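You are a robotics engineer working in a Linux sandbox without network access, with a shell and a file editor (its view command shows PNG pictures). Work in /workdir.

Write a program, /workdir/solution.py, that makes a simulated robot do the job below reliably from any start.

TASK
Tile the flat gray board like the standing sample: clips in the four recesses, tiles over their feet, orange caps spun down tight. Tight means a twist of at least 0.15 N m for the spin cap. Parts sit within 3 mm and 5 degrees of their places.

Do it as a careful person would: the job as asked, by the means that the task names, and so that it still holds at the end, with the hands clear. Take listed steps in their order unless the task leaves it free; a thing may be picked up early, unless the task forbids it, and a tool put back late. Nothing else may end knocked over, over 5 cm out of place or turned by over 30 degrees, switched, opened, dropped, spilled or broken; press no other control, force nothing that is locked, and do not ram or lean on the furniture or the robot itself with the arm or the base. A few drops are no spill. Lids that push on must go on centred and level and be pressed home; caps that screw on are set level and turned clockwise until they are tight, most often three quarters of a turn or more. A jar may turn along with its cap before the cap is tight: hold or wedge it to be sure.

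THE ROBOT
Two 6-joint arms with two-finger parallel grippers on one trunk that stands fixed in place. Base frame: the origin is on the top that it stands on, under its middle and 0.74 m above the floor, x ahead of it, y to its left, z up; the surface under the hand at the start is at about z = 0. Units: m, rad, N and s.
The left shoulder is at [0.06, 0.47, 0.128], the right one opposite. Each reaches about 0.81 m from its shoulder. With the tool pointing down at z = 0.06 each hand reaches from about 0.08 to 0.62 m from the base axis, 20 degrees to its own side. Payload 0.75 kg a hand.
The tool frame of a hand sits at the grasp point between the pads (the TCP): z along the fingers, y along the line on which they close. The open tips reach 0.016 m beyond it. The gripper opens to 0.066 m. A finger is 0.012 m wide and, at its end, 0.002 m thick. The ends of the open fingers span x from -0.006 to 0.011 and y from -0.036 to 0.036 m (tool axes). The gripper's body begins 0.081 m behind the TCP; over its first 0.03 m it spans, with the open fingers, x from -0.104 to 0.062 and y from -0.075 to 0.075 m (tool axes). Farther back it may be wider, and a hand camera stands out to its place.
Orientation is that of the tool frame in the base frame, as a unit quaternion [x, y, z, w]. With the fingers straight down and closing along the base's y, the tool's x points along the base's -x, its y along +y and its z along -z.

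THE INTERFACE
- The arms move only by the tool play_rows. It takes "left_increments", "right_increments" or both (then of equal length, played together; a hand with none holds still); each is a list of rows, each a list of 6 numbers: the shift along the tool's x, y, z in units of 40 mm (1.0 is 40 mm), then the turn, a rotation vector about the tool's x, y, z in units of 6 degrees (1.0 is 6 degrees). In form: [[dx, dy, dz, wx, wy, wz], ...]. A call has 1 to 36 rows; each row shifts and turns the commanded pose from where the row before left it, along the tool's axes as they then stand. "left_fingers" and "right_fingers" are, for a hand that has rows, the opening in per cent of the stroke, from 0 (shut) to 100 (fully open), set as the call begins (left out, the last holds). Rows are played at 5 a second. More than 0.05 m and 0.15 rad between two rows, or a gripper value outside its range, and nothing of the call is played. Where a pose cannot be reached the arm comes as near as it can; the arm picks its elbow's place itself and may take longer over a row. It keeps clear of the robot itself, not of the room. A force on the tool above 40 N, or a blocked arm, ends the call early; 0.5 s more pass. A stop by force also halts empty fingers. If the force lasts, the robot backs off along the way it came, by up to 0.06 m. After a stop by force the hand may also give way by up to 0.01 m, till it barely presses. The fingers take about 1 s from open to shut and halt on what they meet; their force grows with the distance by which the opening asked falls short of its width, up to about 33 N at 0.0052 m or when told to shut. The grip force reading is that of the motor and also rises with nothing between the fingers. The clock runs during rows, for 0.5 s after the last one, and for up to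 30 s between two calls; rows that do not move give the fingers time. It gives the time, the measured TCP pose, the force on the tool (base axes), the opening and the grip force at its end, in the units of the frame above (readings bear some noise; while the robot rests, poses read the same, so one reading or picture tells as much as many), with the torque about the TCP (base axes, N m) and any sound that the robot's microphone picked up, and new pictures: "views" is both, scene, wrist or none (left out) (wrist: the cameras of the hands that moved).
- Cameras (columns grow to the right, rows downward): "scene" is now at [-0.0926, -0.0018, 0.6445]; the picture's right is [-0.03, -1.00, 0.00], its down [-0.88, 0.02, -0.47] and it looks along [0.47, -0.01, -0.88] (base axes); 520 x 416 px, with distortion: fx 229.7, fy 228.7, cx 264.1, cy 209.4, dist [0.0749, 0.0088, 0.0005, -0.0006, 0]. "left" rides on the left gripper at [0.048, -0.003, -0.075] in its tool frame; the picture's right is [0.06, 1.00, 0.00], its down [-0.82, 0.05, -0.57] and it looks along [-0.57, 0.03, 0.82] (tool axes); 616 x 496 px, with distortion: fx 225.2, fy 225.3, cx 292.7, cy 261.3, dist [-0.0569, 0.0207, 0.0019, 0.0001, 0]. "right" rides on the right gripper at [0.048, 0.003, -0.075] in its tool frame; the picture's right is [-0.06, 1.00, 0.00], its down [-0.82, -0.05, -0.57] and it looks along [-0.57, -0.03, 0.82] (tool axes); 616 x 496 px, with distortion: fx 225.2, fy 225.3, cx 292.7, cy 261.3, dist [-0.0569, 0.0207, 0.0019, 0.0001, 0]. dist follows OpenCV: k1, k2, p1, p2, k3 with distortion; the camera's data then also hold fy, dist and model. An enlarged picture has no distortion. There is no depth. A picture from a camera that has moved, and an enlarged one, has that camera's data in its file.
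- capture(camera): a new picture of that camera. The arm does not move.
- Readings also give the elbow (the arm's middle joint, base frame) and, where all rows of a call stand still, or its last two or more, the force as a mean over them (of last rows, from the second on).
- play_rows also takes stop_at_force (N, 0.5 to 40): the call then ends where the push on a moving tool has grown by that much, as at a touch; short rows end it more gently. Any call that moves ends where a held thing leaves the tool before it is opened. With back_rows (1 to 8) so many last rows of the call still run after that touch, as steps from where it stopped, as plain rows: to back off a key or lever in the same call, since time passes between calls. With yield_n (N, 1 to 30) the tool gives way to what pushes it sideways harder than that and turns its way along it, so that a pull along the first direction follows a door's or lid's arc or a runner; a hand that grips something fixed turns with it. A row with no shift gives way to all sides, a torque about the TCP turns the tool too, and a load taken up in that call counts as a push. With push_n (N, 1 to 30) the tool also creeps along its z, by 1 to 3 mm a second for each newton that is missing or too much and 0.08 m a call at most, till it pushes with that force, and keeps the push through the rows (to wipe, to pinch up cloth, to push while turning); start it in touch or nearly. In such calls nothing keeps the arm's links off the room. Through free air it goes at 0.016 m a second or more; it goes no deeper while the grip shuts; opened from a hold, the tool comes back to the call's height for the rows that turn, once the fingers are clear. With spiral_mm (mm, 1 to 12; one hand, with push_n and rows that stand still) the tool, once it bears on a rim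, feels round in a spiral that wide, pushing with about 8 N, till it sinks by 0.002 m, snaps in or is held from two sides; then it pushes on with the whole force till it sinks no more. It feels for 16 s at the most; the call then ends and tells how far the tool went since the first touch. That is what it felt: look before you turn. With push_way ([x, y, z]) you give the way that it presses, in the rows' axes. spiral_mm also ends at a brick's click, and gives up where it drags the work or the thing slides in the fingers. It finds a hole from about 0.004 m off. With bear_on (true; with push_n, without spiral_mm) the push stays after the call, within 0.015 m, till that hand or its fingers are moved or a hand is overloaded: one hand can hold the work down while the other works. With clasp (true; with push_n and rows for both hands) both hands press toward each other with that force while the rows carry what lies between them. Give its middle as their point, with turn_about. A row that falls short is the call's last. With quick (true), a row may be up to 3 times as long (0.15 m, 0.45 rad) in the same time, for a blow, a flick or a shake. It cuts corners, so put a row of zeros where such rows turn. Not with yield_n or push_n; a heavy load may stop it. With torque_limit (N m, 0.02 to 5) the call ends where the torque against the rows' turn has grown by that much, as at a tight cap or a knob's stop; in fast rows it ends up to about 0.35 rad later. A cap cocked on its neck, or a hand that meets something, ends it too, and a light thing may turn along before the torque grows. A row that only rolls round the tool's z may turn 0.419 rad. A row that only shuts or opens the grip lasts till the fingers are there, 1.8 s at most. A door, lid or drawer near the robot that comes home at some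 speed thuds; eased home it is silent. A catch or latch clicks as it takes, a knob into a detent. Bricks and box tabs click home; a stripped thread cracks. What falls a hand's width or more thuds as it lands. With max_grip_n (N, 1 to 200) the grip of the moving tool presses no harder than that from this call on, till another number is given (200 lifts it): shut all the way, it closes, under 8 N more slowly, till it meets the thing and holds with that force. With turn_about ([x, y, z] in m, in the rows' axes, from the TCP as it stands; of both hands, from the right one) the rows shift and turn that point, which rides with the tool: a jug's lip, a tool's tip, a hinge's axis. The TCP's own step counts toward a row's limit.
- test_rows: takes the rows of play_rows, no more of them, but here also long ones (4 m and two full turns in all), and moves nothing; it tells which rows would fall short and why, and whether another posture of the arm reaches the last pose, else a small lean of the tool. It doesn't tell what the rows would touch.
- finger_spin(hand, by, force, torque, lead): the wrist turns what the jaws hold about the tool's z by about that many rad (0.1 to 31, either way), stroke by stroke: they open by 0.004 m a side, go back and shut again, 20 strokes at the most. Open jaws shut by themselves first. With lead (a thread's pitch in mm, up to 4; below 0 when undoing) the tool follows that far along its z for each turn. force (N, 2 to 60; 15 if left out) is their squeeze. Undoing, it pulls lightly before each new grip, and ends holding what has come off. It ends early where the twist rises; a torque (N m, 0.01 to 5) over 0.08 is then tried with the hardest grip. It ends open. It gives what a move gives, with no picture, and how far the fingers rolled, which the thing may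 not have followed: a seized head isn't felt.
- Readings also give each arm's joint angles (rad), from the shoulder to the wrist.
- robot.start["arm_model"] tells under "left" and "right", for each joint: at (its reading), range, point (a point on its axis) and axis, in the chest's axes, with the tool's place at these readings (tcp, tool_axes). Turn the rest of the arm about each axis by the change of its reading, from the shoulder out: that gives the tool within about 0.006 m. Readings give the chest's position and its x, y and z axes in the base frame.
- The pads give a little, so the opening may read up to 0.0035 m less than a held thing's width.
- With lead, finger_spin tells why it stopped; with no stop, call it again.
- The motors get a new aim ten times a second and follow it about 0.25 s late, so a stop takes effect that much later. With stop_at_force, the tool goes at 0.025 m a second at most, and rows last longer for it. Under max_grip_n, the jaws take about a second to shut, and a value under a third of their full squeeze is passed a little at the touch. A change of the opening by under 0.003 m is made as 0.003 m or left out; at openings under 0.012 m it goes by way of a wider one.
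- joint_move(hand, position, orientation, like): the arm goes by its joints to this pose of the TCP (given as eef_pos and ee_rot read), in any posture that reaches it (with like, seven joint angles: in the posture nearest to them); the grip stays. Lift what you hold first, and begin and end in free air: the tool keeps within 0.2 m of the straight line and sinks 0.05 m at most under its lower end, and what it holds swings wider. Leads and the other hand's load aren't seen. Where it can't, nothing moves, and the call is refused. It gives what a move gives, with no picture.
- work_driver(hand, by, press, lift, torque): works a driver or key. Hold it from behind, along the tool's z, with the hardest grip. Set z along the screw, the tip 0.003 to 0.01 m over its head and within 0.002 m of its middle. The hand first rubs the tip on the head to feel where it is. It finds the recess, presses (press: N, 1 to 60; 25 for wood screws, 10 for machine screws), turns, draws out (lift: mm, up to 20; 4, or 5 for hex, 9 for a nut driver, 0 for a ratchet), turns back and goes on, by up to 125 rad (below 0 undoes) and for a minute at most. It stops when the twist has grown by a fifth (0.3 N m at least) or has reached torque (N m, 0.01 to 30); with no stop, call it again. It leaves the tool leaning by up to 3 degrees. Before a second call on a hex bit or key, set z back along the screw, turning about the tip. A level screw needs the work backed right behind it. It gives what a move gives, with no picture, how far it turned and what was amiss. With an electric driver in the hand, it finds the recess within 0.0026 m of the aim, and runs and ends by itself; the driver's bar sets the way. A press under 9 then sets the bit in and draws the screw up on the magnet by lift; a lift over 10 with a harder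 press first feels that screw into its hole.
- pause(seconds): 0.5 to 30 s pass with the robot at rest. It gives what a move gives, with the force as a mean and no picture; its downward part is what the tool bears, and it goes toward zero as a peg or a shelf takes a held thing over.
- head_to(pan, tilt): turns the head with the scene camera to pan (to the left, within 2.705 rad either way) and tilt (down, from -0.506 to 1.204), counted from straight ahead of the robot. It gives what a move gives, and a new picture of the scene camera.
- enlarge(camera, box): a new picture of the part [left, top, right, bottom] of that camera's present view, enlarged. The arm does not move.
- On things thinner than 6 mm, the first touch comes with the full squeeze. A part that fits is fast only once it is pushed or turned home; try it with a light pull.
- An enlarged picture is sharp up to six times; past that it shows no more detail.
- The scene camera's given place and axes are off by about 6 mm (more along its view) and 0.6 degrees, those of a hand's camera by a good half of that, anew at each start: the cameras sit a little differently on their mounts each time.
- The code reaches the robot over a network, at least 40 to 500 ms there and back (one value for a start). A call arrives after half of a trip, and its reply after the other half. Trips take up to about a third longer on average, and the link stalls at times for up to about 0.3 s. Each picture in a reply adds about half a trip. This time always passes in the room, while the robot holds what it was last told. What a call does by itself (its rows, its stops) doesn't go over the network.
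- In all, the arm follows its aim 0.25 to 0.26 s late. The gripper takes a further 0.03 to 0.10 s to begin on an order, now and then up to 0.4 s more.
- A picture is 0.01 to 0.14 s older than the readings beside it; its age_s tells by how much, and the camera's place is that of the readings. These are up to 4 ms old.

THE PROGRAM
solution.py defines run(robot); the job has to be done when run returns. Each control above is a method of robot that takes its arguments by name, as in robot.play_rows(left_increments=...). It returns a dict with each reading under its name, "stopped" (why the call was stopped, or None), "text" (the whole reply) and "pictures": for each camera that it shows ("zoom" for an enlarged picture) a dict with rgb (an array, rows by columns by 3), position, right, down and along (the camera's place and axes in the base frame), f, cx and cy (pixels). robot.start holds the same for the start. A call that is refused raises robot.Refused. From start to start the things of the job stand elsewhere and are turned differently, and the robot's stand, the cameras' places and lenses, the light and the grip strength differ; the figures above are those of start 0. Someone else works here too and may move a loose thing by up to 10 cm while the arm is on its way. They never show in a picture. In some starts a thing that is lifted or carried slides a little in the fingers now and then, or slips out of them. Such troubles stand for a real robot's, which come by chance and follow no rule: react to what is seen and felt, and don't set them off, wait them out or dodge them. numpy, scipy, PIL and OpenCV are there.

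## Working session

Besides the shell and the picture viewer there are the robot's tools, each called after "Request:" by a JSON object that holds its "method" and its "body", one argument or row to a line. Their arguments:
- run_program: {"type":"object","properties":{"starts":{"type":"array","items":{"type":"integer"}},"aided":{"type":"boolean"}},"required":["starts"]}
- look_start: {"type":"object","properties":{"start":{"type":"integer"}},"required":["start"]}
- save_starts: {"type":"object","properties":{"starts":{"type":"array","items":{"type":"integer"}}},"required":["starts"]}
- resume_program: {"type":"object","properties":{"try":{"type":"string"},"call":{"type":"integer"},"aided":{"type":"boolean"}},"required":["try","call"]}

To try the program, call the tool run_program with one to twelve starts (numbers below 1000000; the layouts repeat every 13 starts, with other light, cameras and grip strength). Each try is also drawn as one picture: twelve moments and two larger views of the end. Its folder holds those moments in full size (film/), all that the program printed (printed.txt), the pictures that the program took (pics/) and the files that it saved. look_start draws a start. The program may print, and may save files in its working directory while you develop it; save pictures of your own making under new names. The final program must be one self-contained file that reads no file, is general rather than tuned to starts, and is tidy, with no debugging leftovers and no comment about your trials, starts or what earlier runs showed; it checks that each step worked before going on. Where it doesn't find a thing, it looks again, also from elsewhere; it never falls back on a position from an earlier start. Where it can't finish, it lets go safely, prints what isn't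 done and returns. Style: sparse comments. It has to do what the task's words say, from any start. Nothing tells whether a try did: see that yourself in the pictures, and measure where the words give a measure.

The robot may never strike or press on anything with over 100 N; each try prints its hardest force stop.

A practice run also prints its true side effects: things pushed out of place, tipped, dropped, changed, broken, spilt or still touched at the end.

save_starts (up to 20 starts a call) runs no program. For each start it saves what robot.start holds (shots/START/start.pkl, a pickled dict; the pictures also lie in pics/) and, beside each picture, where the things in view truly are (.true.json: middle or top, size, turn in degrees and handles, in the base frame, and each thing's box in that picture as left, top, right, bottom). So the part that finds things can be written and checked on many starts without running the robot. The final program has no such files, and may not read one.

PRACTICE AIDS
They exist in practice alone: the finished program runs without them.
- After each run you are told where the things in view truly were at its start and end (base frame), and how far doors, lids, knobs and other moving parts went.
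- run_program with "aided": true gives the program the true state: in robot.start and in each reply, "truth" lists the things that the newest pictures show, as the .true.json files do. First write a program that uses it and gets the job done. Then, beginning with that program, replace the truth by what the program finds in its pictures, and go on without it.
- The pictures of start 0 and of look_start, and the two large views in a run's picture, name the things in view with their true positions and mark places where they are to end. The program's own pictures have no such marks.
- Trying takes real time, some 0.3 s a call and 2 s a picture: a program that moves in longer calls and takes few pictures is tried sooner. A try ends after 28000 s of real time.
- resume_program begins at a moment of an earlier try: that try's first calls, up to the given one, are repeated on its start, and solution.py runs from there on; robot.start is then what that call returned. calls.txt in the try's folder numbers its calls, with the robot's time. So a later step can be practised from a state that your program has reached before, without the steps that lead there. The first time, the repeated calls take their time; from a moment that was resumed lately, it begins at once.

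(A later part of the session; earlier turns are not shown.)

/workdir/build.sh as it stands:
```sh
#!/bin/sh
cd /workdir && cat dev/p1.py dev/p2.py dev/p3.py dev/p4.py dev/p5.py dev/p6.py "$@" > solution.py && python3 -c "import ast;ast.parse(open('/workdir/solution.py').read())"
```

```bash
cd /workdir; cat dev/p5.py; cat dev/dbg.py dev/x7.py
```

```text
# ---------------------------------------------------------------- taking hold

PEEK = 32 * MM
LEANS = (0, 7, -7, 14, -14, 22, -22, 32, -32)
Grip = collections.namedtuple('Grip', 'T opening cost final')


def hover(kind, place, hand):
    """The tool's pose that has a part at carrying height over a place; higher for a tile that may droop."""
    lowest = apply(place, np.vstack(solids(kind)))[:, 2].min()
    return up(place @ hand, max(CARRY - lowest, 15 * MM) + (kind in TILE_LENGTH) * abs((hand @ TIP)[1, 3]) / 3)


def hand_at(x, y, z, yaw, lean=0.0):
    """The tool's pose with its fingertips at a point, leaning about the line on which they close."""
    return flat(x, y, z + 6 * MM * abs(np.sin(lean)), yaw) @ DOWN @ pose(ry(lean)) @ inv(TIP)


def grips_of(kind):
    """Ways to hold a part, in its frame; `final` ones can also fit it to the board."""
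    if kind == 'clip':
        holds = [(0, 22, yaw, gap, (yaw % 180 == 0) * 3 + (gap < 30), yaw % 180 != 0)
                 for yaw in (90, -90, 0, 180) for gap in (40, 22)]
    elif kind == 'cap':
        holds = [(0, 10, yaw, gap, gap < 45, True) for yaw in range(0, 360, 30) for gap in (50, 38)]
    else:
        holds = [(2 * k / TILE_LENGTH[kind], 2.5, yaw, 66, 2.5 * k * k, abs(k) < 2)
                 for yaw in (90, -90) for k in (0, 1, -1, 2, -2)]
    centred = shift(TIP[0, 3] * (kind == 'cap'))
    return [Grip(hand_at(0, y * MM, z * MM, yaw * DEG, lean * DEG) @ centred, gap * MM, cost + abs(lean) / 6,
                 final and abs(lean) < 30) for y, z, yaw, gap, cost, final in holds for lean in LEANS]


def turns(kind, T, step=180):
    return [T @ flat(0, 0, 0, a * DEG) for a in range(0, 360, 30 if kind == 'cap' else step)]


def effort(arm, kind, place, grip, blocks, peek):
    """How awkward it is to hold a part at a place by this grip; None where it cannot be done."""
    low, high = place @ grip.T, hover(kind, place, grip.T)
    if not (arm.reaches(high) and arm.reaches(low) and (not peek or arm.reaches(drawn_back(high, peek)))):
        return None
    room = min(clearance(blocks, apply(T, finger_points(grip.opening))) for T in (low, up(low, 0.02)))
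    if room < 2.5 * MM or not all(body_clear(blocks, T) for T in (low, high)):
        return None
    q = arm.joints_for(high)
    return grip.cost / 2 + 0.1 * q[5] ** 2 + 5 * max(0.75 - q[2], 0) + max(7 - room / MM, 0) / 2


def drawn_back(tool, distance):
    """The tool's pose moved level, away from its camera's side."""
    return shift(*-distance * tool[:2, 0] / np.linalg.norm(tool[:2, 0])) @ tool


class Planner(Workplace):
    """Chooses hands and grips, and spots where a part can change hands."""

    def holds_on(self, part):
        return [(arm, grip) for arm in self.arms for grip in grips_of(part.kind)]

    def options(self, part, places, among, peek=0.0):
        """The ways to hold a part at any of these places, easiest first: (cost, arm, grip, place)."""
        blocks = self.blocks(part, places[0][2, 3] + 4 * MM)
        near = [arm for arm in self.arms if apart(arm.shoulder, places[0]) < 0.75]
        found = [(effort(arm, part.kind, T, grip, blocks, peek), arm, grip, T) for arm, grip in among for T in places
                 if arm in near and not any(abs(T @ grip.T - failed).max() < 0.1 and apart(T @ grip.T, failed) < 6 * MM
                                            for failed in arm.shunned)]
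        return sorted((f for f in found if f[0] is not None), key=lambda f: f[0])

    def spots(self, part):
        """Places where a part can be set down, on the bench or on what is built so far, and the room round them."""
        tiled = sum(p.kind in TILE_LENGTH for p in self.parts if p.done) == 4
        z, half_x = (TILE_TOP, 0.085) if tiled else (BOARD_TOP, 0.112)
        holes = [] if part.kind in TILE_LENGTH else [block(shift(x, y), (-0.019, 0.019), (-0.013, 0.013), (0, 0.017))
                                                      for x, y in RECESSES]
        levels = {h: [np.concatenate(c) for c in zip(self.blocks(part, h + MM), *([stacked(holes)] if holes else []))]
                  for h in (0.0, z)}
        points = part_points(part.kind)
        for x, y in itertools.product(np.arange(-0.26, 0.1, 0.02), np.arange(-0.3, 0.31, 0.02)):
            height = z if abs(x) < 0.115 and abs(y) < 0.14 else 0.0
            for T in turns(part.kind, shift(x, y, height), 30)[:1 if part.kind == 'cap' else 6]:
                P = apply(T, points)
                if not height or (abs(P[:, 0]).max() < half_x and abs(P[:, 1]).max() < 0.118):
                    room = clearance(levels[height], P)
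                    if room > 10 * MM:
                        yield T, room

    def direct(self, part, goal):
        """The easiest way to take a part to the goal in one grip: (cost, arm, grip, place), or None."""
        takes = self.options(part, [part.T], [h for h in self.holds_on(part) if h[1].final])
        taking = {id(grip): cost for cost, _, grip, _ in takes}
        puts = self.options(part, turns(part.kind, goal), [t[1:3] for t in takes], PEEK * (part.kind == 'cap'))
        return min(((cost + taking[id(grip)], arm, grip, T) for cost, arm, grip, T in puts), key=lambda p: p[0], default=None)

    def relay(self, part, goal):
        """The same for a move to a spot from which another grip leads to the goal."""
        holds = self.holds_on(part)
        takes = self.options(part, [part.T], holds)
        puts = self.options(part, turns(part.kind, goal), [h for h in holds if h[1].final], PEEK * (part.kind == 'cap'))
        taking, putting = ({id(grip): cost for cost, _, grip, _ in ways[::-1]} for ways in (takes, puts))
        first, second = (list({id(way[2]): way[1:3] for way in ways}.values())[:8] for ways in (takes, puts))
        if not first or not second:
            return None
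        spots = [(5 * (apart(T, part.T) + apart(T, goal)) + max(30 - room / MM, 0) / 15, T) for T, room in self.spots(part)
                 if all(min(apart(arm.shoulder, T) for arm, _ in hands) < 0.6 for hands in (first, second))]
        ways = []
        for detour, T in sorted(spots, key=lambda s: s[0]):
            laid = self.options(part, turns(part.kind, T), first)
            again = laid and self.options(part, turns(part.kind, T), second)
            if again:
                onward = detour + min(cost + putting[id(grip)] for cost, _, grip, _ in again)
                ways.append(min(((c + taking[id(g)] + onward, a, g, P) for c, a, g, P in laid), key=lambda w: w[0]))
                if len(ways) == 15:
                    break
        return min(ways, key=lambda w: w[0], default=None)

    def way_out(self, part):
        """For a tile that the fingers cannot get round: (cost, arm, fingertips on its top, a place with more room)."""
        points = part_points(part.kind)
        blocks = self.blocks(part, part.T[2, 3] + 2 * MM)
        presses = [(arm, Grip(hand_at(0, 0, TILE_H, yaw * DEG, lean * DEG), 0, abs(lean) / 6, False))
                   for arm in self.arms for yaw in range(0, 360, 45) for lean in LEANS]
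        presses = [way[1:3] for way in self.options(part, [part.T], presses)[:6]]
        holds, tight = self.holds_on(part), min(clearance(blocks, apply(part.T, points)), 3 * MM)
        for distance in (0.025, 0.05, 0.08):
            ways = []
            for x, y, _ in ring(distance, 0, 12):
                path = between(part.T, shift(x, y) @ part.T, 8 * MM)
                if all(clearance(blocks, apply(T, points)) >= tight for T in path):
                    pressed, takes = (self.options(part, path[-1:], among) for among in (presses, holds))
                    if pressed and takes:
                        ways.append((pressed[0][0] + takes[0][0], *pressed[0][1:]))
            if ways:
                return min(ways, key=lambda w: w[0])
        return None


# ---- development aids
import pickle, time
U = np.array([1e3, 1e3, 1e3, 57.3, 57.3, 57.3])
np.set_printoptions(precision=2, suppress=True, linewidth=200)
def truth_parts(things):
    out = []
    for t in things:
        kind = next((k for k in STOCK if k in t['name']), None)
        if kind: out.append((kind, np.array(t['centre']), (t['yaw'] - 90) * DEG, t))
    return out
def board_truth(robot):
    g = [t for t in robot.start['truth'] if 'grey' in t['name']][0]['centre']
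    return np.array([g[0] - .005, g[1] - .31, 0])
def st(arm, T=None, tag=''):
    tip = (arm.tool @ TIP)[:3, 3] * 1000
    m = '' if T is None else np.r_[arm.miss(T)[0] * 1000, arm.miss(T)[1] / DEG]
    print(tag, arm.hand, 't', arm.reply['t'], 'tip', tip, m, 'F', arm.force, 'w %.1f' % (arm.width * 1000), arm.reply[arm.hand + '_grip_force'], arm.reply['stopped'])

SHOTS = [0]
import builtins
def flog(*a):
    with open('log.txt', 'a') as f: builtins.print(*a, file=f)
def draw_fit(view, marks, T, good=None, scale=1):
    im = cv2.resize(view.rgb.clip(0, 255).astype(np.uint8)[..., ::-1].copy(), None, fx=scale, fy=scale, interpolation=cv2.INTER_CUBIC)
    h = cv2.resize(view.hidden, None, fx=scale, fy=scale, interpolation=cv2.INTER_NEAREST)
    cv2.drawContours(im, cv2.findContours(h, cv2.RETR_LIST, cv2.CHAIN_APPROX_NONE)[0], -1, (255, 0, 255), 1)
    if marks is not None:
        for k, u in enumerate(view.project(apply(T, marks[:, :3]))):
            cv2.circle(im, tuple((((u + .5) * scale - .5) * 8).astype(int).tolist()), 12, (0, 255, 0) if good is None or good[k] else (0, 0, 255), -1, cv2.LINE_AA, 3)
    return im
def LOG(*a, view=None, fit=None):
    tag = ''
    if view is not None:
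        SHOTS[0] += 1; tag = '#%d' % SHOTS[0]
        cv2.imwrite('v%03d.jpg' % SHOTS[0], draw_fit(view, getattr(fit, 'marks', None), getattr(fit, 'T', None), getattr(fit, 'good', None)))
    flog(tag, *a)
def save_state(w, name):
    d = {k: v for k, v in w.__dict__.items() if k not in ('arms', 'parts', 'robot', 'views')}
    d['A'] = [{k: v for k, v in a.__dict__.items() if k not in ('held', 'robot', 'lens')} | {'heldi': w.parts.index(a.held) if a.held else None} for a in w.arms]
    d['P'] = [p.__dict__ for p in w.parts]; d['start'] = w.robot.start
    pickle.dump(d, open(name, 'wb'))
def load_state(cls, robot, name):
    d = pickle.load(open(name, 'rb')); w = object.__new__(cls)
    robot.start = d.pop('start')
    w.arms, w.parts = [], []
    for p in d.pop('P'): x = object.__new__(Part); x.__dict__.update(p); w.parts.append(x)
    for a in d.pop('A'):
        x = object.__new__(Arm); x.__dict__.update(a); x.robot = robot; w.arms.append(x)
        x.lens = View(robot.start['pictures'][x.hand]); x.held = None if x.heldi is None else w.parts[x.heldi]
    w.__dict__.update(d); w.robot = robot
    return w
def truth_of(w, arm, kind, T, B):
    r = w.robot.capture(camera=arm.hand)
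    c = [t for t in truth_parts(r['truth']) if t[0] == kind]
    if c:
        t = min(c, key=lambda t: np.linalg.norm((t[1] - B - T[:3, 3])[:2]))
        print('   TRUTH', kind, (t[1] - B) * 1000, 'yaw', round(wrap(t[2], np.pi) / DEG), 'tilt', t[3]['tilt'], t[3]['foot_top_z'], {k: v for k, v in t[3].items() if k not in ('name', 'centre', 'size', 'yaw', 'tilt', 'foot_top_z', 'box')}, ' est', T[:3, 3] * 1000, round(wrap(yaw_of(T), np.pi) / DEG, 1))

def ST(arm, T=None, tag='', point=TIP[:3, 3]):
    m = '' if T is None else np.r_[arm.miss(T, point)[0] * 1000, arm.miss(T, point)[1] / DEG]
    flog('   ', tag, arm.hand[0], 'c%d' % arm.robot.calls, 't', arm.reply['t'], apply(arm.tool, point) * 1000, m, 'F', arm.force, 'w %.1f' % (arm.width * 1000), arm.reply['stopped'] or '')
def TRUTH(w, arm, kind, T):
    things = w.robot.last_truth
    if things:
        c = [t for t in truth_parts(things) if t[0] == kind]
        if c:
            B = w.robot.B
            t = min(c, key=lambda t: np.linalg.norm((t[1] - B - T[:3, 3])[:2]))
            flog('    TRUTH', kind, (t[1] - B) * 1000, 'yaw', round(wrap(t[2], np.pi) / DEG), 'tilt', t[3]['tilt'], t[3]['foot_top_z'], {k: v for k, v in t[3].items() if k not in ('name', 'centre', 'size', 'yaw', 'tilt', 'foot_top_z', 'box')}, ' est', T[:3, 3] * 1000, round(wrap(yaw_of(T), np.pi) / DEG, 1))
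class Counting:
    def __init__(s, robot):
        s.inner, s.start, s.Refused, s.calls = robot, robot.start, robot.Refused, 0
        s.last_truth = robot.start.get('truth')
        try: s.B = board_truth(robot)
        except Exception: s.B = None
    def __getattr__(s, name):
        def call(**k):
            r = getattr(s.inner, name)(**k); s.calls += 1
            if r.get('pictures'): s.last_truth = r.get('truth')
            if r.get('stopped') or 'out of reach' in r['text'] or 'sound' in r['text']: flog('    !! c%d' % s.calls, name, r.get('stopped'), [l for l in r['text'].split('\n') if not l.startswith(('left_', 'right_', 'chest', 'head', 't:', 'truth'))])
            return r
        return call
def checkpoint(w):
    w.B, w.calls = w.robot.B, w.robot.calls
    save_state(w, 'state%d.pkl' % w.robot.calls); flog('CHECKPOINT', w.robot.calls, max(a.reply['t'] for a in w.arms), 'cpu %.0f' % time.process_time())
def resume(robot, name):
    robot = Counting(robot); w = load_state(Job, robot, name); robot.B, robot.calls = w.B, w.calls
    return w
MOVES = []
_play = Arm.play
def _logged(self, aims, *a, **k):
    before = (self.aim.copy(), self.q.copy(), self.sag.copy())
    ok = _play(self, aims, *a, **k)
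    r = self.reply; h = self.hand
    with open('moves.pkl', 'ab') as f:
        pickle.dump(dict(hand=h, call=self.robot.calls, before=before, aims=np.array(aims), aim=self.aim, q=self.q, F=r[h + '_ft_force'], M=r[h + '_torque'], mean=r.get(h + '_mean force'), held=self.held and self.held.kind, opening=self.opening, t=r['t'], ok=ok), f)
    return ok
Arm.play = _logged
def ALL(w, arm):
    if not w.robot.last_truth: return
    r = w.robot.capture(camera='scene')
    out = []
    for k, c, y, t in truth_parts(r['truth']):
        c = (c - w.robot.B) * 1000
        if abs(c[0]) < 100 and abs(c[1]) < 100 and k != 'cap': out.append('%s(%d,%d)%d' % (k[0], round(c[0]), round(c[1]), round(wrap(y, np.pi) / DEG)))
    LOG('    ALL', *out)
def report(w):
    things = w.robot.capture(camera='scene').get('truth')
    if things:
        out = []
        for k, c, y, t in truth_parts(things):
            c = (c - w.robot.B) * 1000
            if abs(c[0]) < 115 and abs(c[1]) < 140: out.append('%s%s y%d t%d' % (k, c.round().astype(int).tolist(), round(wrap(y, np.pi) / DEG), t['tilt']))
        LOG('END', *out)
def run(robot):
    w = Job(Counting(robot))
    w.prepare()
    w.work()
    report(w)
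    print('left', len(w.left_to_do()))
```

```bash
cd /workdir; cat dev/p6.py
```

```text
# ---------------------------------------------------------------- moving parts

GRIP_WIDTH = {'clip': (0.4 * MM, 13 * MM), 'cap': (20 * MM, 31 * MM)}


class Handler(Planner):
    """Picks parts up and sets them down, checking each step."""

    def lose(self, part, how):
        self.parts.remove(part)
        raise Trouble(f'a {part.kind} part {how}')

    def holds(self, arm, part):
        low, high = GRIP_WIDTH.get(part.kind, (53 * MM, 60 * MM))
        return low < arm.width < high

    def approach(self, arm, part, grip):
        """Brings the open fingers to just above a part, looking where it is on the way down."""
        def look(prior, reaches):
            part.T = (self.sight(arm, part, prior, reaches) or self.lose(part, 'is no longer in its place')).T
        arm.opening = grip.opening or OPEN
        arm.shunned.append(part.T @ grip.T)
        self.travel(arm, hover(part.kind, part.T, grip.T))
        look(doubt((5, 5, 2), (0.5, 0.5, 8)), (6, 4, 2.5, 1.5, 1, 1))
        top = apply(part.T, np.vstack(solids(part.kind)))[:, 2].max()
        arm.glide(up(part.T @ grip.T, min(top - (part.T @ grip.T @ TIP)[2, 3], 0.03) + 10 * MM))
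        look(doubt((2, 2, 1), (0.5, 0.5, 2)), (3, 2, 1.5, 1, 1))

    def grasp(self, arm, part, grip):
        arm.glide(up(part.T @ grip.T, 2 * MM))
        arm.settle(part.T @ grip.T, 1.2 * MM, 1.5 * MM)
        ST(arm, part.T @ grip.T, 'grasp')
        arm.fingers(0)
        if not self.holds(arm, part):
            self.lose(part, 'got away from the fingers')
        part.in_hand, arm.held = inv(arm.tool) @ part.T, part
        part.in_hand[1, 3] = inv(grip.T)[1, 3]

    def pick(self, arm, part, grip):
        self.approach(arm, part, grip)
        self.grasp(arm, part, grip)
        arm.glide(hover(part.kind, part.T, grip.T), within=6 * MM)
        self.check_hold(arm)
        arm.shunned.pop()

    def check_hold(self, arm):
        """Measures anew how the part sits in the fingers."""
        part = arm.held
        turn = (2, 2, 0.1) if part.kind == 'cap' else (2.5, 0.4, 1)
        pads = inv(part.in_hand) @ TIP @ shift(z=-5 * MM)
        slips = [pads @ pose(ry(a * DEG), (0, 0, z * MM)) @ inv(pads) for a in (0, 7, -7, 15, -15, 25, -25) for z in (0, 5)]
        fit = self.holds(arm, part) and self.sight(arm, part, doubt(2, turn, pads[:3, 3]), (4, 2.5, 1.5, 1, 1), tries=slips)
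        if not fit:
            raise Trouble(f'a {part.kind} part slipped')
        part.in_hand = inv(arm.tool) @ fit.T

    def lengthwise(self, kind, T):
        """Refines a tile's place along its length by both its ends, as the head sees them."""
        view = self.scene_zoom(apply(T, box(-0.04, 0.04, -0.135, 0.135, 0, 0.01)))
        fit = Fit([view], end_marks(kind), T, doubt((0.01, 3, 0.01), 0.01), (4, 2.5, 1.5, 1.5))
        LOG('lengthwise', unnudge(inv(T) @ fit.T) * U, 'y %.2f' % (fit.T[1, 3] * 1000), 'share %.2f n %d' % (fit.share, fit.count), view=view, fit=fit)
        return fit.T if fit.count > 34 else T

    def carry(self, arm, place, height):
        """Takes the held part to this height over a place."""
        self.travel(arm, hover(arm.held.kind, place, inv(arm.held.in_hand)))
        arm.glide(up(place @ inv(arm.held.in_hand), height))
        self.check_hold(arm)

    def align(self, arm, place, near, high=3 * MM):
        in_hand = arm.held.in_hand
        arm.settle(place @ inv(in_hand), near, high, in_hand[:3, 3])
        ST(arm, place @ inv(in_hand), 'aligned', in_hand[:3, 3])
        if apart(arm.tool @ in_hand, place) > 3 * MM:
            raise Trouble(f'the {arm.hand} hand cannot line a part up')

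    def sink(self, arm, place):
        in_hand = arm.held.in_hand
        gap = arm.sink(place @ inv(in_hand), in_hand[:3, 3])
        ST(arm, place @ inv(in_hand), 'sunk', in_hand[:3, 3])
        return gap

    def release(self, arm, opening):
        part = arm.held
        part.T = arm.tool @ part.in_hand
        arm.fingers(opening)
        part.in_hand = arm.held = None
        arm.glide(up(arm.tool, CARRY - part.T[2, 3]), within=8 * MM)

    def set_down(self, arm, place, opening):
        part = arm.held
        self.travel(arm, hover(part.kind, place, inv(part.in_hand)))
        with contextlib.suppress(Trouble):
            self.check_hold(arm)
        arm.glide(up(place @ inv(part.in_hand), 12 * MM))
        self.sink(arm, place)
        self.release(arm, opening)
        part.T = lying(part.T, place[2, 3])

    def drag(self, arm, part, press, place):
        """Draws a part along by pressing the shut fingers on its top."""
        self.approach(arm, part, press)
        start = part.T @ press.T
        arm.fingers(0)
        arm.sink(up(start, -MM), TIP[:3, 3])
        ST(arm, start, 'on top')
        goal = shift(*(place - part.T)[:2, 3]) @ start
        lead = arm.aim - arm.joints_for(arm.tool)
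        arm.play([lead + arm.joints_for(up(T, -7 * MM)) for T in [start] + between(start, goal, 4 * MM)])
        ST(arm, goal, 'dragged')
        arm.glide(up(arm.tool, CARRY), within=8 * MM)
        self.parts.remove(part)
        self.take_stock()

    def fetch(self, kind, goal):
        """Ends with a part of this kind in a hand that can fit it at the goal."""
        for hop in range(6):
            loose = sorted((p for p in self.parts if p.kind == kind and not p.done), key=lambda p: apart(p.T, goal))
            direct = sorted(((way, p) for p in loose for way in [self.direct(p, goal)] if way), key=lambda m: m[0][0])
            relays = ((way, p) for p in loose for way in [self.relay(p, goal)] if way)
            drags = ((way, p) for p in loose if kind in TILE_LENGTH for way in [self.way_out(p)] if way)
            easy = [m for m in direct if m[0][0] < 6 or hop > 1]
            way, part = next(itertools.chain(easy, relays, direct, drags), (None, None))
            direct = any(way is m[0] for m in direct)
            if way is None:
                break
            _, arm, grip, place = way
            LOG('fetch', kind, part.T[:3, 3] * 1000, arm.hand, 'direct' if direct else 'relay' if grip.opening else 'drag', place[:3, 3] * 1000, 'lean %.0f' % (np.arcsin(grip.T[0, 0] * 0 + grip.T[2, 0]) / DEG), 'y %.0f' % ((grip.T @ TIP)[1, 3] * 1000), 'cost %.1f' % way[0])
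            if not grip.opening:
                self.drag(arm, part, grip, place)
                continue
            self.pick(arm, part, grip)
            if direct:
                return arm, part, grip, place
            self.set_down(arm, place, grip.opening)
        raise Trouble(f'no {kind} part can be got at')


# ---------------------------------------------------------------- the job

FLOOR = BOARD_TOP - RECESS_DEPTH
STEM_TOP, THREAD_START, PITCH, STROKE = FLOOR + CLIP_H, 38 * MM, 3 * MM, 5.0
TIGHT = 0.15
LEVELS = {'clip': FLOOR, 'cap': TILE_TOP}
SEARCH = np.array([(0, 0), (0, 0), (1, 0), (-1, 0), (0, 1), (0, -1), (0, 0)]) * 0.9 * MM


class Job(Handler):

    def seat_clip(self, kind, x, y):
        arm, part, grip, place = self.fetch(kind, shift(x + 0.3 * MM * np.sign(x), y, FLOOR + 0.6 * MM))
        self.carry(arm, place, 10 * MM)
        for dx, dy in SEARCH:
            self.align(arm, shift(dx, dy, 6.5 * MM) @ place, 0.6 * MM)
            if self.sink(arm, shift(dx, dy) @ place) < 1.3 * MM:
                break
            self.check_hold(arm)
        self.release(arm, grip.opening)
        part.T = place
        fit = self.sight(arm, part, doubt(2, (4, 4, 3)), (2.5, 1.5, 1, 1), seated_marks)
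        TRUTH(self, arm, part.kind, fit.T if fit else place)
        part.T = (fit or self.lose(part, 'is not where it was put')).T
        if apart(part.T, place) > 2.5 * MM or part.T[2, 3] > FLOOR + 2 * MM or tilt_of(part.T) > 3 * DEG:
            raise Trouble('a clip did not sit down in its recess')
        part.T = lying(part.T, FLOOR)
        return part

    def lower_tile(self, arm, grip, place, middle):
        """Lays the held tile at a place, then slides it along its length till its middle is at y = middle."""
        part = arm.held
        self.align(arm, up(place, 10 * MM), 1.0 * MM)
        self.check_hold(arm)
        part.in_hand = inv(arm.tool) @ self.lengthwise(part.kind, arm.tool @ part.in_hand)
        TRUTH(self, arm, part.kind, arm.tool @ part.in_hand)
        self.align(arm, up(place, 9 * MM), 0.7 * MM)
        self.sink(arm, place)
        place = shift(y=middle - place[1, 3]) @ place
        for left in range(4, -1, -1):
            self.release(arm, OPEN)
            self.measure_tile(arm, part)
            if abs(part.T[1, 3] - middle) < (0.8 if left > 2 else 1.3) * MM and abs(wrap(yaw_of(part.T), np.pi)) < 2 * DEG:
                return
            if left:
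                arm.glide(up(part.T @ grip.T, 18 * MM))
                self.grasp(arm, part, grip)
                self.align(arm, place, (0.8 * MM, 0.35 * MM), 2 * MM)
        raise Trouble(f'a {part.kind} tile does not lie true')

    def measure_tile(self, arm, part):
        part.T = lying(part.T, BOARD_TOP)
        fit = self.sight(arm, part, doubt((2, 2, 0.3), (0.3, 0.3, 2)), (2.5, 1.5, 1, 1))
        part.T = self.lengthwise(part.kind, lying((fit or self.lose(part, 'is not where it was put')).T, BOARD_TOP))
        TRUTH(self, arm, part.kind, part.T)

    def lay_half(self, kind, _, y):
        stems = [p.T[0, 3] for p in self.parts if p.kind == 'clip' and p.T[1, 3] * y > 0]
        arm, part, grip, place = self.fetch(kind, shift(np.mean(stems), y - 0.5 * MM * np.sign(y), BOARD_TOP))
        entry = STEM_TOP - BOARD_TOP
        self.carry(arm, place, entry + 8 * MM)
        for dx, _ in SEARCH[:4]:
            self.align(arm, shift(dx, 0, entry + 4.5 * MM) @ place, (0.6 * MM, 1.5 * MM))
            if self.sink(arm, shift(dx, 0, entry - 6 * MM) @ place) < 3 * MM:
                break
            self.check_hold(arm)
        else:
            raise Trouble(f'the {kind} tile does not go between the stems')
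        self.lower_tile(arm, grip, place, y)
        return part

    def lay_long(self, kind, x, _):
        side = np.sign(x)
        edge = max(side * p.T[0, 3] for p in self.parts if p.done and p.kind in TILE_LENGTH and abs(p.T[0, 3]) < 0.03)
        arm, part, grip, place = self.fetch(kind, shift(x + side * (edge + 11 * MM), 0, BOARD_TOP))
        self.carry(arm, place, 14 * MM)
        self.lower_tile(arm, grip, place, 0)
        for _ in range(4):
            self.measure_tile(self.push_in(part), part)
            if abs(part.T[0, 3]) < ROW_PITCH + 1.2 * MM:
                return part
        raise Trouble(f'a {kind} tile does not go up to the stems')

    def push_in(self, part):
        """Slides a long tile up to the stems with one finger; the hand leans so that the other clears the tiles."""
        side = np.sign(part.T[0, 3])
        start, end = (shift(side * (x + TILE_W / 2), part.T[1, 3], BOARD_TOP + 3.5 * MM)
                      for x in (abs(part.T[0, 3]) + 4 * MM, ROW_PITCH - 0.3 * MM))
        hands = [(arm, Grip(pose(ry(side * 11 * DEG)) @ hand_at(-side * OPEN / 2, y, 0, yaw * DEG, lean * DEG), OPEN,
                            abs(lean) / 6 + abs(y) / 0.01 + apart(arm.tool, part.T) / 0.1, False))
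                 for arm in self.arms for yaw in (90, -90) for lean in LEANS for y in (0, 0.02, -0.02)]
        ways = self.options(part, [start], hands)
        if not ways:
            raise Trouble('no hand can push a long tile into place')
        _, arm, grip, _ = ways[0]
        hand, arm.opening = grip.T, OPEN
        tip = apply(inv(hand), (0, (hand @ TIP)[1, 3], 0))
        self.travel(arm, hover(part.kind, start, hand))
        arm.glide(up(start @ hand, 0.016))
        arm.settle(up(start @ hand, 0.012), 1.5 * MM, 5 * MM, tip)
        arm.settle(start @ hand, 2 * MM, 1.5 * MM, tip)
        ST(arm, start @ hand, 'beside', tip)
        arm.glide(shift(side * MM) @ end @ hand, 3 * MM)
        ST(arm, end @ hand, 'pushed', tip)
        for _ in range(5):
            move, turn = arm.miss(end @ hand, tip)
            if side * move[0] < 0.7 * MM:
                break
            arm.trim(move * [0.8, 0.5, abs(move[2]) > 1.5 * MM], turn, tip)
            ST(arm, end @ hand, 'pushed', tip)
        arm.glide(shift(side * 6 * MM, 0, 2 * MM) @ arm.tool)
        arm.glide(up(arm.tool, 0.05))
        part.T = flat(side * ROW_PITCH, part.T[1, 3], BOARD_TOP, yaw_of(part.T))
        return arm

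    def mount_cap(self, clip):
        arm, part, grip, place = self.fetch('cap', shift(*clip.T[:2, 3], THREAD_START))
        entry = STEM_TOP - THREAD_START
        self.carry(arm, drawn_back(place @ grip.T, PEEK) @ inv(grip.T), entry + 12 * MM)
        view = arm.view(apply(clip.T, box(-0.015, 0.015, -0.015, 0.015, CLIP_H, CLIP_H)))
        view = view.without([apply(arm.tool @ part.in_hand, s) for s in solids('cap')], 6)
        fit = Fit([view], stem_marks, clip.T, doubt((2, 2, 0.1), (0.05, 0.05, 2)), (2.5, 1.5, 1, 0.6, 0.6))
        LOG('stem', unnudge(inv(clip.T) @ fit.T) * U, fit.share, fit.count, view=view, fit=fit)
        TRUTH(self, arm, 'clip', fit.T)
        if fit.count > 22:
            clip.T = lying(fit.T, FLOOR)
        place = shift(*(clip.T - place)[:2, 3]) @ place
        arm.glide(up(place @ inv(part.in_hand), entry + 9 * MM), 8 * MM)
        for dy, dx in SEARCH:
            self.align(arm, shift(dx, dy, entry + 5 * MM) @ place, (1.0 * MM, 0.5 * MM), 3.5 * MM)
            if self.sink(arm, shift(dx, dy, entry - 7 * MM) @ place) < 3 * MM:
                break
            self.check_hold(arm)
        else:
            raise Trouble('a cap does not go over its stem')
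        self.align(arm, up(place, 7 * MM), 1.0 * MM, 5 * MM)
        self.sink(arm, up(place, MM))
        self.release(arm, grip.opening)
        return part

    def tighten(self, cap, x, y):
        """Spins a cap down stroke by stroke; the hand follows it, pressing lightly, till the twist has grown."""
        def over(height):
            T = shift(x, y, height) @ DOWN @ shift(z=-TIP[2, 3])
            return T @ flat(0, 0, 0, -STROKE / 2 - arm.joints_for(T)[5])
        arm = min(self.arms, key=lambda a: apart(a.shoulder, cap.T))
        arm.opening = 40 * MM
        self.travel(arm, over(CARRY))
        axis, roll = np.array([0, 0, TIP[2, 3]]), np.eye(6)[5]
        for _ in range(10):
            fit = self.sight(arm, cap, doubt((1.5, 1.5, 2), (1.5, 1.5, 0.1)), (3, 2, 1, 1))
            cap.T = fit.T if fit else cap.T
            TRUTH(self, arm, 'cap', cap.T)
            arm.settle(over(cap.T[2, 3] + 14 * MM), 0.7 * MM, 3 * MM, axis)
            ST(arm, over(cap.T[2, 3] + 14 * MM), 'ready', axis)
            arm.fingers(0)
            down = (arm.joints_for(up(arm.tool, -MM)) - arm.q) / MM
            turned = np.linspace(0, STROKE, 36)[1:]
            stopped = arm.play([arm.aim + roll * a + down * (min(a * 5, 2) * MM + a / (2 * np.pi) * PITCH) for a in turned],
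                               torque_limit=0.15)
            ST(arm, None, 'turned', axis); LOG('        ', arm.q[5], arm.reply[arm.hand + '_torque'])
            tight = stopped and self.bears_twist(arm)
            arm.opening = 40 * MM
            arm.play([arm.aim - down * 2 * MM * (not stopped)] * 2)
            arm.anchor()
            if tight:
                break
            arm.play([np.r_[arm.aim[:5], a] for a in np.linspace(arm.aim[5], -STROKE / 2, 14)[1:]], 0.41)
        arm.glide(up(arm.tool, 35 * MM))
        fit = self.sight(arm, cap, doubt((1.5, 1.5, 2), (1.5, 1.5, 0.1)), (3, 2, 1, 1))
        cap.T = fit.T if fit else cap.T
        TRUTH(self, arm, 'cap', cap.T); ALL(self, arm)
        if not tight or cap.T[2, 3] > TILE_TOP + 3 * MM:
            raise Trouble('a cap did not spin down tight')

    @staticmethod
    def bears_twist(arm):
        """Leans on the held cap a little at a time, till it bears well over the twist that counts as tight."""
        felt = [arm.reply[arm.hand + '_torque'][2]]
        while len(felt) < 16 and min(felt[-2:]) < TIGHT + 0.1:
            arm.play([arm.aim + np.eye(6)[5] * np.clip((TIGHT + 0.14 - felt[-1]) / 7, 0, 0.04)] * 2)
            felt.append(arm.reply[arm.hand + '_torque'][2])
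        LOG('        twist', felt)
        return len(felt) > 1 and min(felt[-2:]) > TIGHT + 0.05

    def cap_clip(self, kind, x, y):
        clip = min((p for p in self.parts if p.kind == 'clip'), key=lambda p: apart(p.T, shift(x, y)))
        mounted = [p for p in self.parts if p.kind == kind and apart(p.T, clip.T) < 4 * MM and p.T[2, 3] < STEM_TOP - 8 * MM]
        cap = mounted[0] if mounted else self.mount_cap(clip)
        self.tighten(cap, *clip.T[:2, 3])
        return cap

    def inspect(self):
        """Looks over what is built; a part that has left its place is no longer counted as done."""
        for arm in self.arms:
            self.park(arm)
        view = self.scene_zoom(box(-0.11, 0.11, -0.135, 0.135, BOARD_TOP, STEM_TOP))
        tiles = [p for p in self.parts if p.done and p.kind in TILE_LENGTH]
        for part in [p for p in self.parts if p.done]:
            if part.kind == 'clip' and any(p.T[1, 3] * part.T[1, 3] > 1e-3 for p in tiles):
                continue
            before = [apply(p.T, s) for p in self.parts if p is not part and p.kind not in TILE_LENGTH
                      and not (part.kind == 'cap' and p.kind == 'clip') for s in solids(p.kind)]
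            marks = seated_marks if part.kind == 'clip' else marks_of(part.kind)
            fit = Fit([view.without(before)], marks, lying(part.T, LEVELS.get(part.kind, BOARD_TOP)), resting(1.5, 2), (2.5, 2, 1.5))
            colour, _ = overlap(view.without(before), part.kind, fit.T)
            LOG('inspect', part.kind, fit.T[:2, 3] * 1000, 'yaw %.1f share %.2f n %d colour %.2f' % (wrap(yaw_of(fit.T), np.pi) / DEG, fit.share, fit.count, colour), view=view if fit.share < 0.8 else None, fit=fit)
            if fit.share < 0.55 or apart(fit.T, shift(*part.done[2:])) > 3.2 * MM or (part.kind != 'white' and colour < 0.3):
                LOG('DISPLACED', part.kind); print('displaced', part.kind)
                self.parts.remove(part)

    def put_aside(self, arm):
        part = arm.held
        arm.glide(up(arm.tool, CARRY - (arm.tool @ part.in_hand)[2, 3]), within=8 * MM)
        grip = Grip(inv(part.in_hand), min(arm.width + 14 * MM, OPEN), 0, False)
        for T, _ in sorted(self.spots(part), key=lambda s: apart(s[0], arm.tool) - min(s[1], 0.03)):
            for _, _, _, place in self.options(part, turns(part.kind, T), [(arm, grip)]):
                return self.set_down(arm, place, grip.opening)

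    def recover(self):
        """Frees the hands after a step went wrong, and looks for whatever is no longer in its place."""
        for arm in self.arms:
            if arm.held and self.holds(arm, arm.held):
                with contextlib.suppress(Trouble):
                    self.put_aside(arm)
            if arm.held:
                self.parts.remove(arm.held)
                arm.held = None
            if arm.tool[2, 3] < 0.15:
                arm.fingers(max(arm.opening, min(arm.width + 12 * MM, OPEN)))
                arm.glide(up(arm.tool, max(0.1 - arm.tool[2, 3], 0.01)))
        self.inspect()
        if self.missing():
            self.take_stock()
        for arm in self.arms:
            if set(self.missing()) - {'grey', 'green'}:
                self.search(self.hand_views(arm))

    def prepare(self):
        self.locate_board()
        self.steps = [('seat_clip', 'clip', *r) for r in sorted(RECESSES, key=lambda r: -r[1])]
        self.steps += [('lay_half', self.read_sample(0, y), 0, y) for y in (HALF_Y, -HALF_Y)]
        self.steps += [('lay_long', self.read_sample(x, 0), x, 0) for x in (ROW_PITCH, -ROW_PITCH)]
        self.steps += [('cap_clip', 'cap', *r) for r in sorted(RECESSES, key=lambda r: -r[0] * r[1])]
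        self.take_stock()
        for arm in self.arms:
            self.calibrate(arm)

    def left_to_do(self):
        return [step for step in self.steps if not any(p.done == step for p in self.parts)]

    def work(self):
        failures = collections.Counter()
        while self.left_to_do() and max(failures.values(), default=0) < 5:
            checkpoint(self)
            step = self.left_to_do()[0]
            LOG('STEP', *step)
            try:
                getattr(self, step[0])(*step[1:]).done = step
                if len(self.left_to_do()) % 4 == 0:
                    self.inspect()
                    if self.missing():
                        self.take_stock()
            except Trouble as trouble:
                LOG('TROUBLE', trouble); print('c%d' % self.robot.calls, step[0], trouble)
                checkpoint(self)
                failures[step] += 1
                self.recover()
        for arm in self.arms:
            self.park(arm)
```

```bash
cd /workdir; ./build.sh dev/dbg.py dev/x7.py; cat lg.sh; cat tmp/ed.py
```

```text
#!/bin/sh
# lg.sh run pattern before after
grep -E -B$3 -A$4 -m${5:-1} "$2" runs/$1/log.txt | sed 's/  */ /g; s/\[ /[/g; s/\(seen [0-9.]*\) \[.*/\1/; s/\["\(left\|right\) joints allow[^"]*",//' | cut -c1-${W:-170}
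def sub(f,*pairs):
    f='/workdir/dev/'+f
    p=open(f).read()
    for a,b in zip(pairs[::2],pairs[1::2]):
        assert p.count(a)==1,(f,a,p.count(a))
        p=p.replace(a,b)
    open(f,'w').write(p)
def cut(f,a,b,new):
    f='/workdir/dev/'+f
    p=open(f).read()
    i=p.index(a);j=p.index(b,i) if b else len(p)
    open(f,'w').write(p[:i]+new+p[j:])
```

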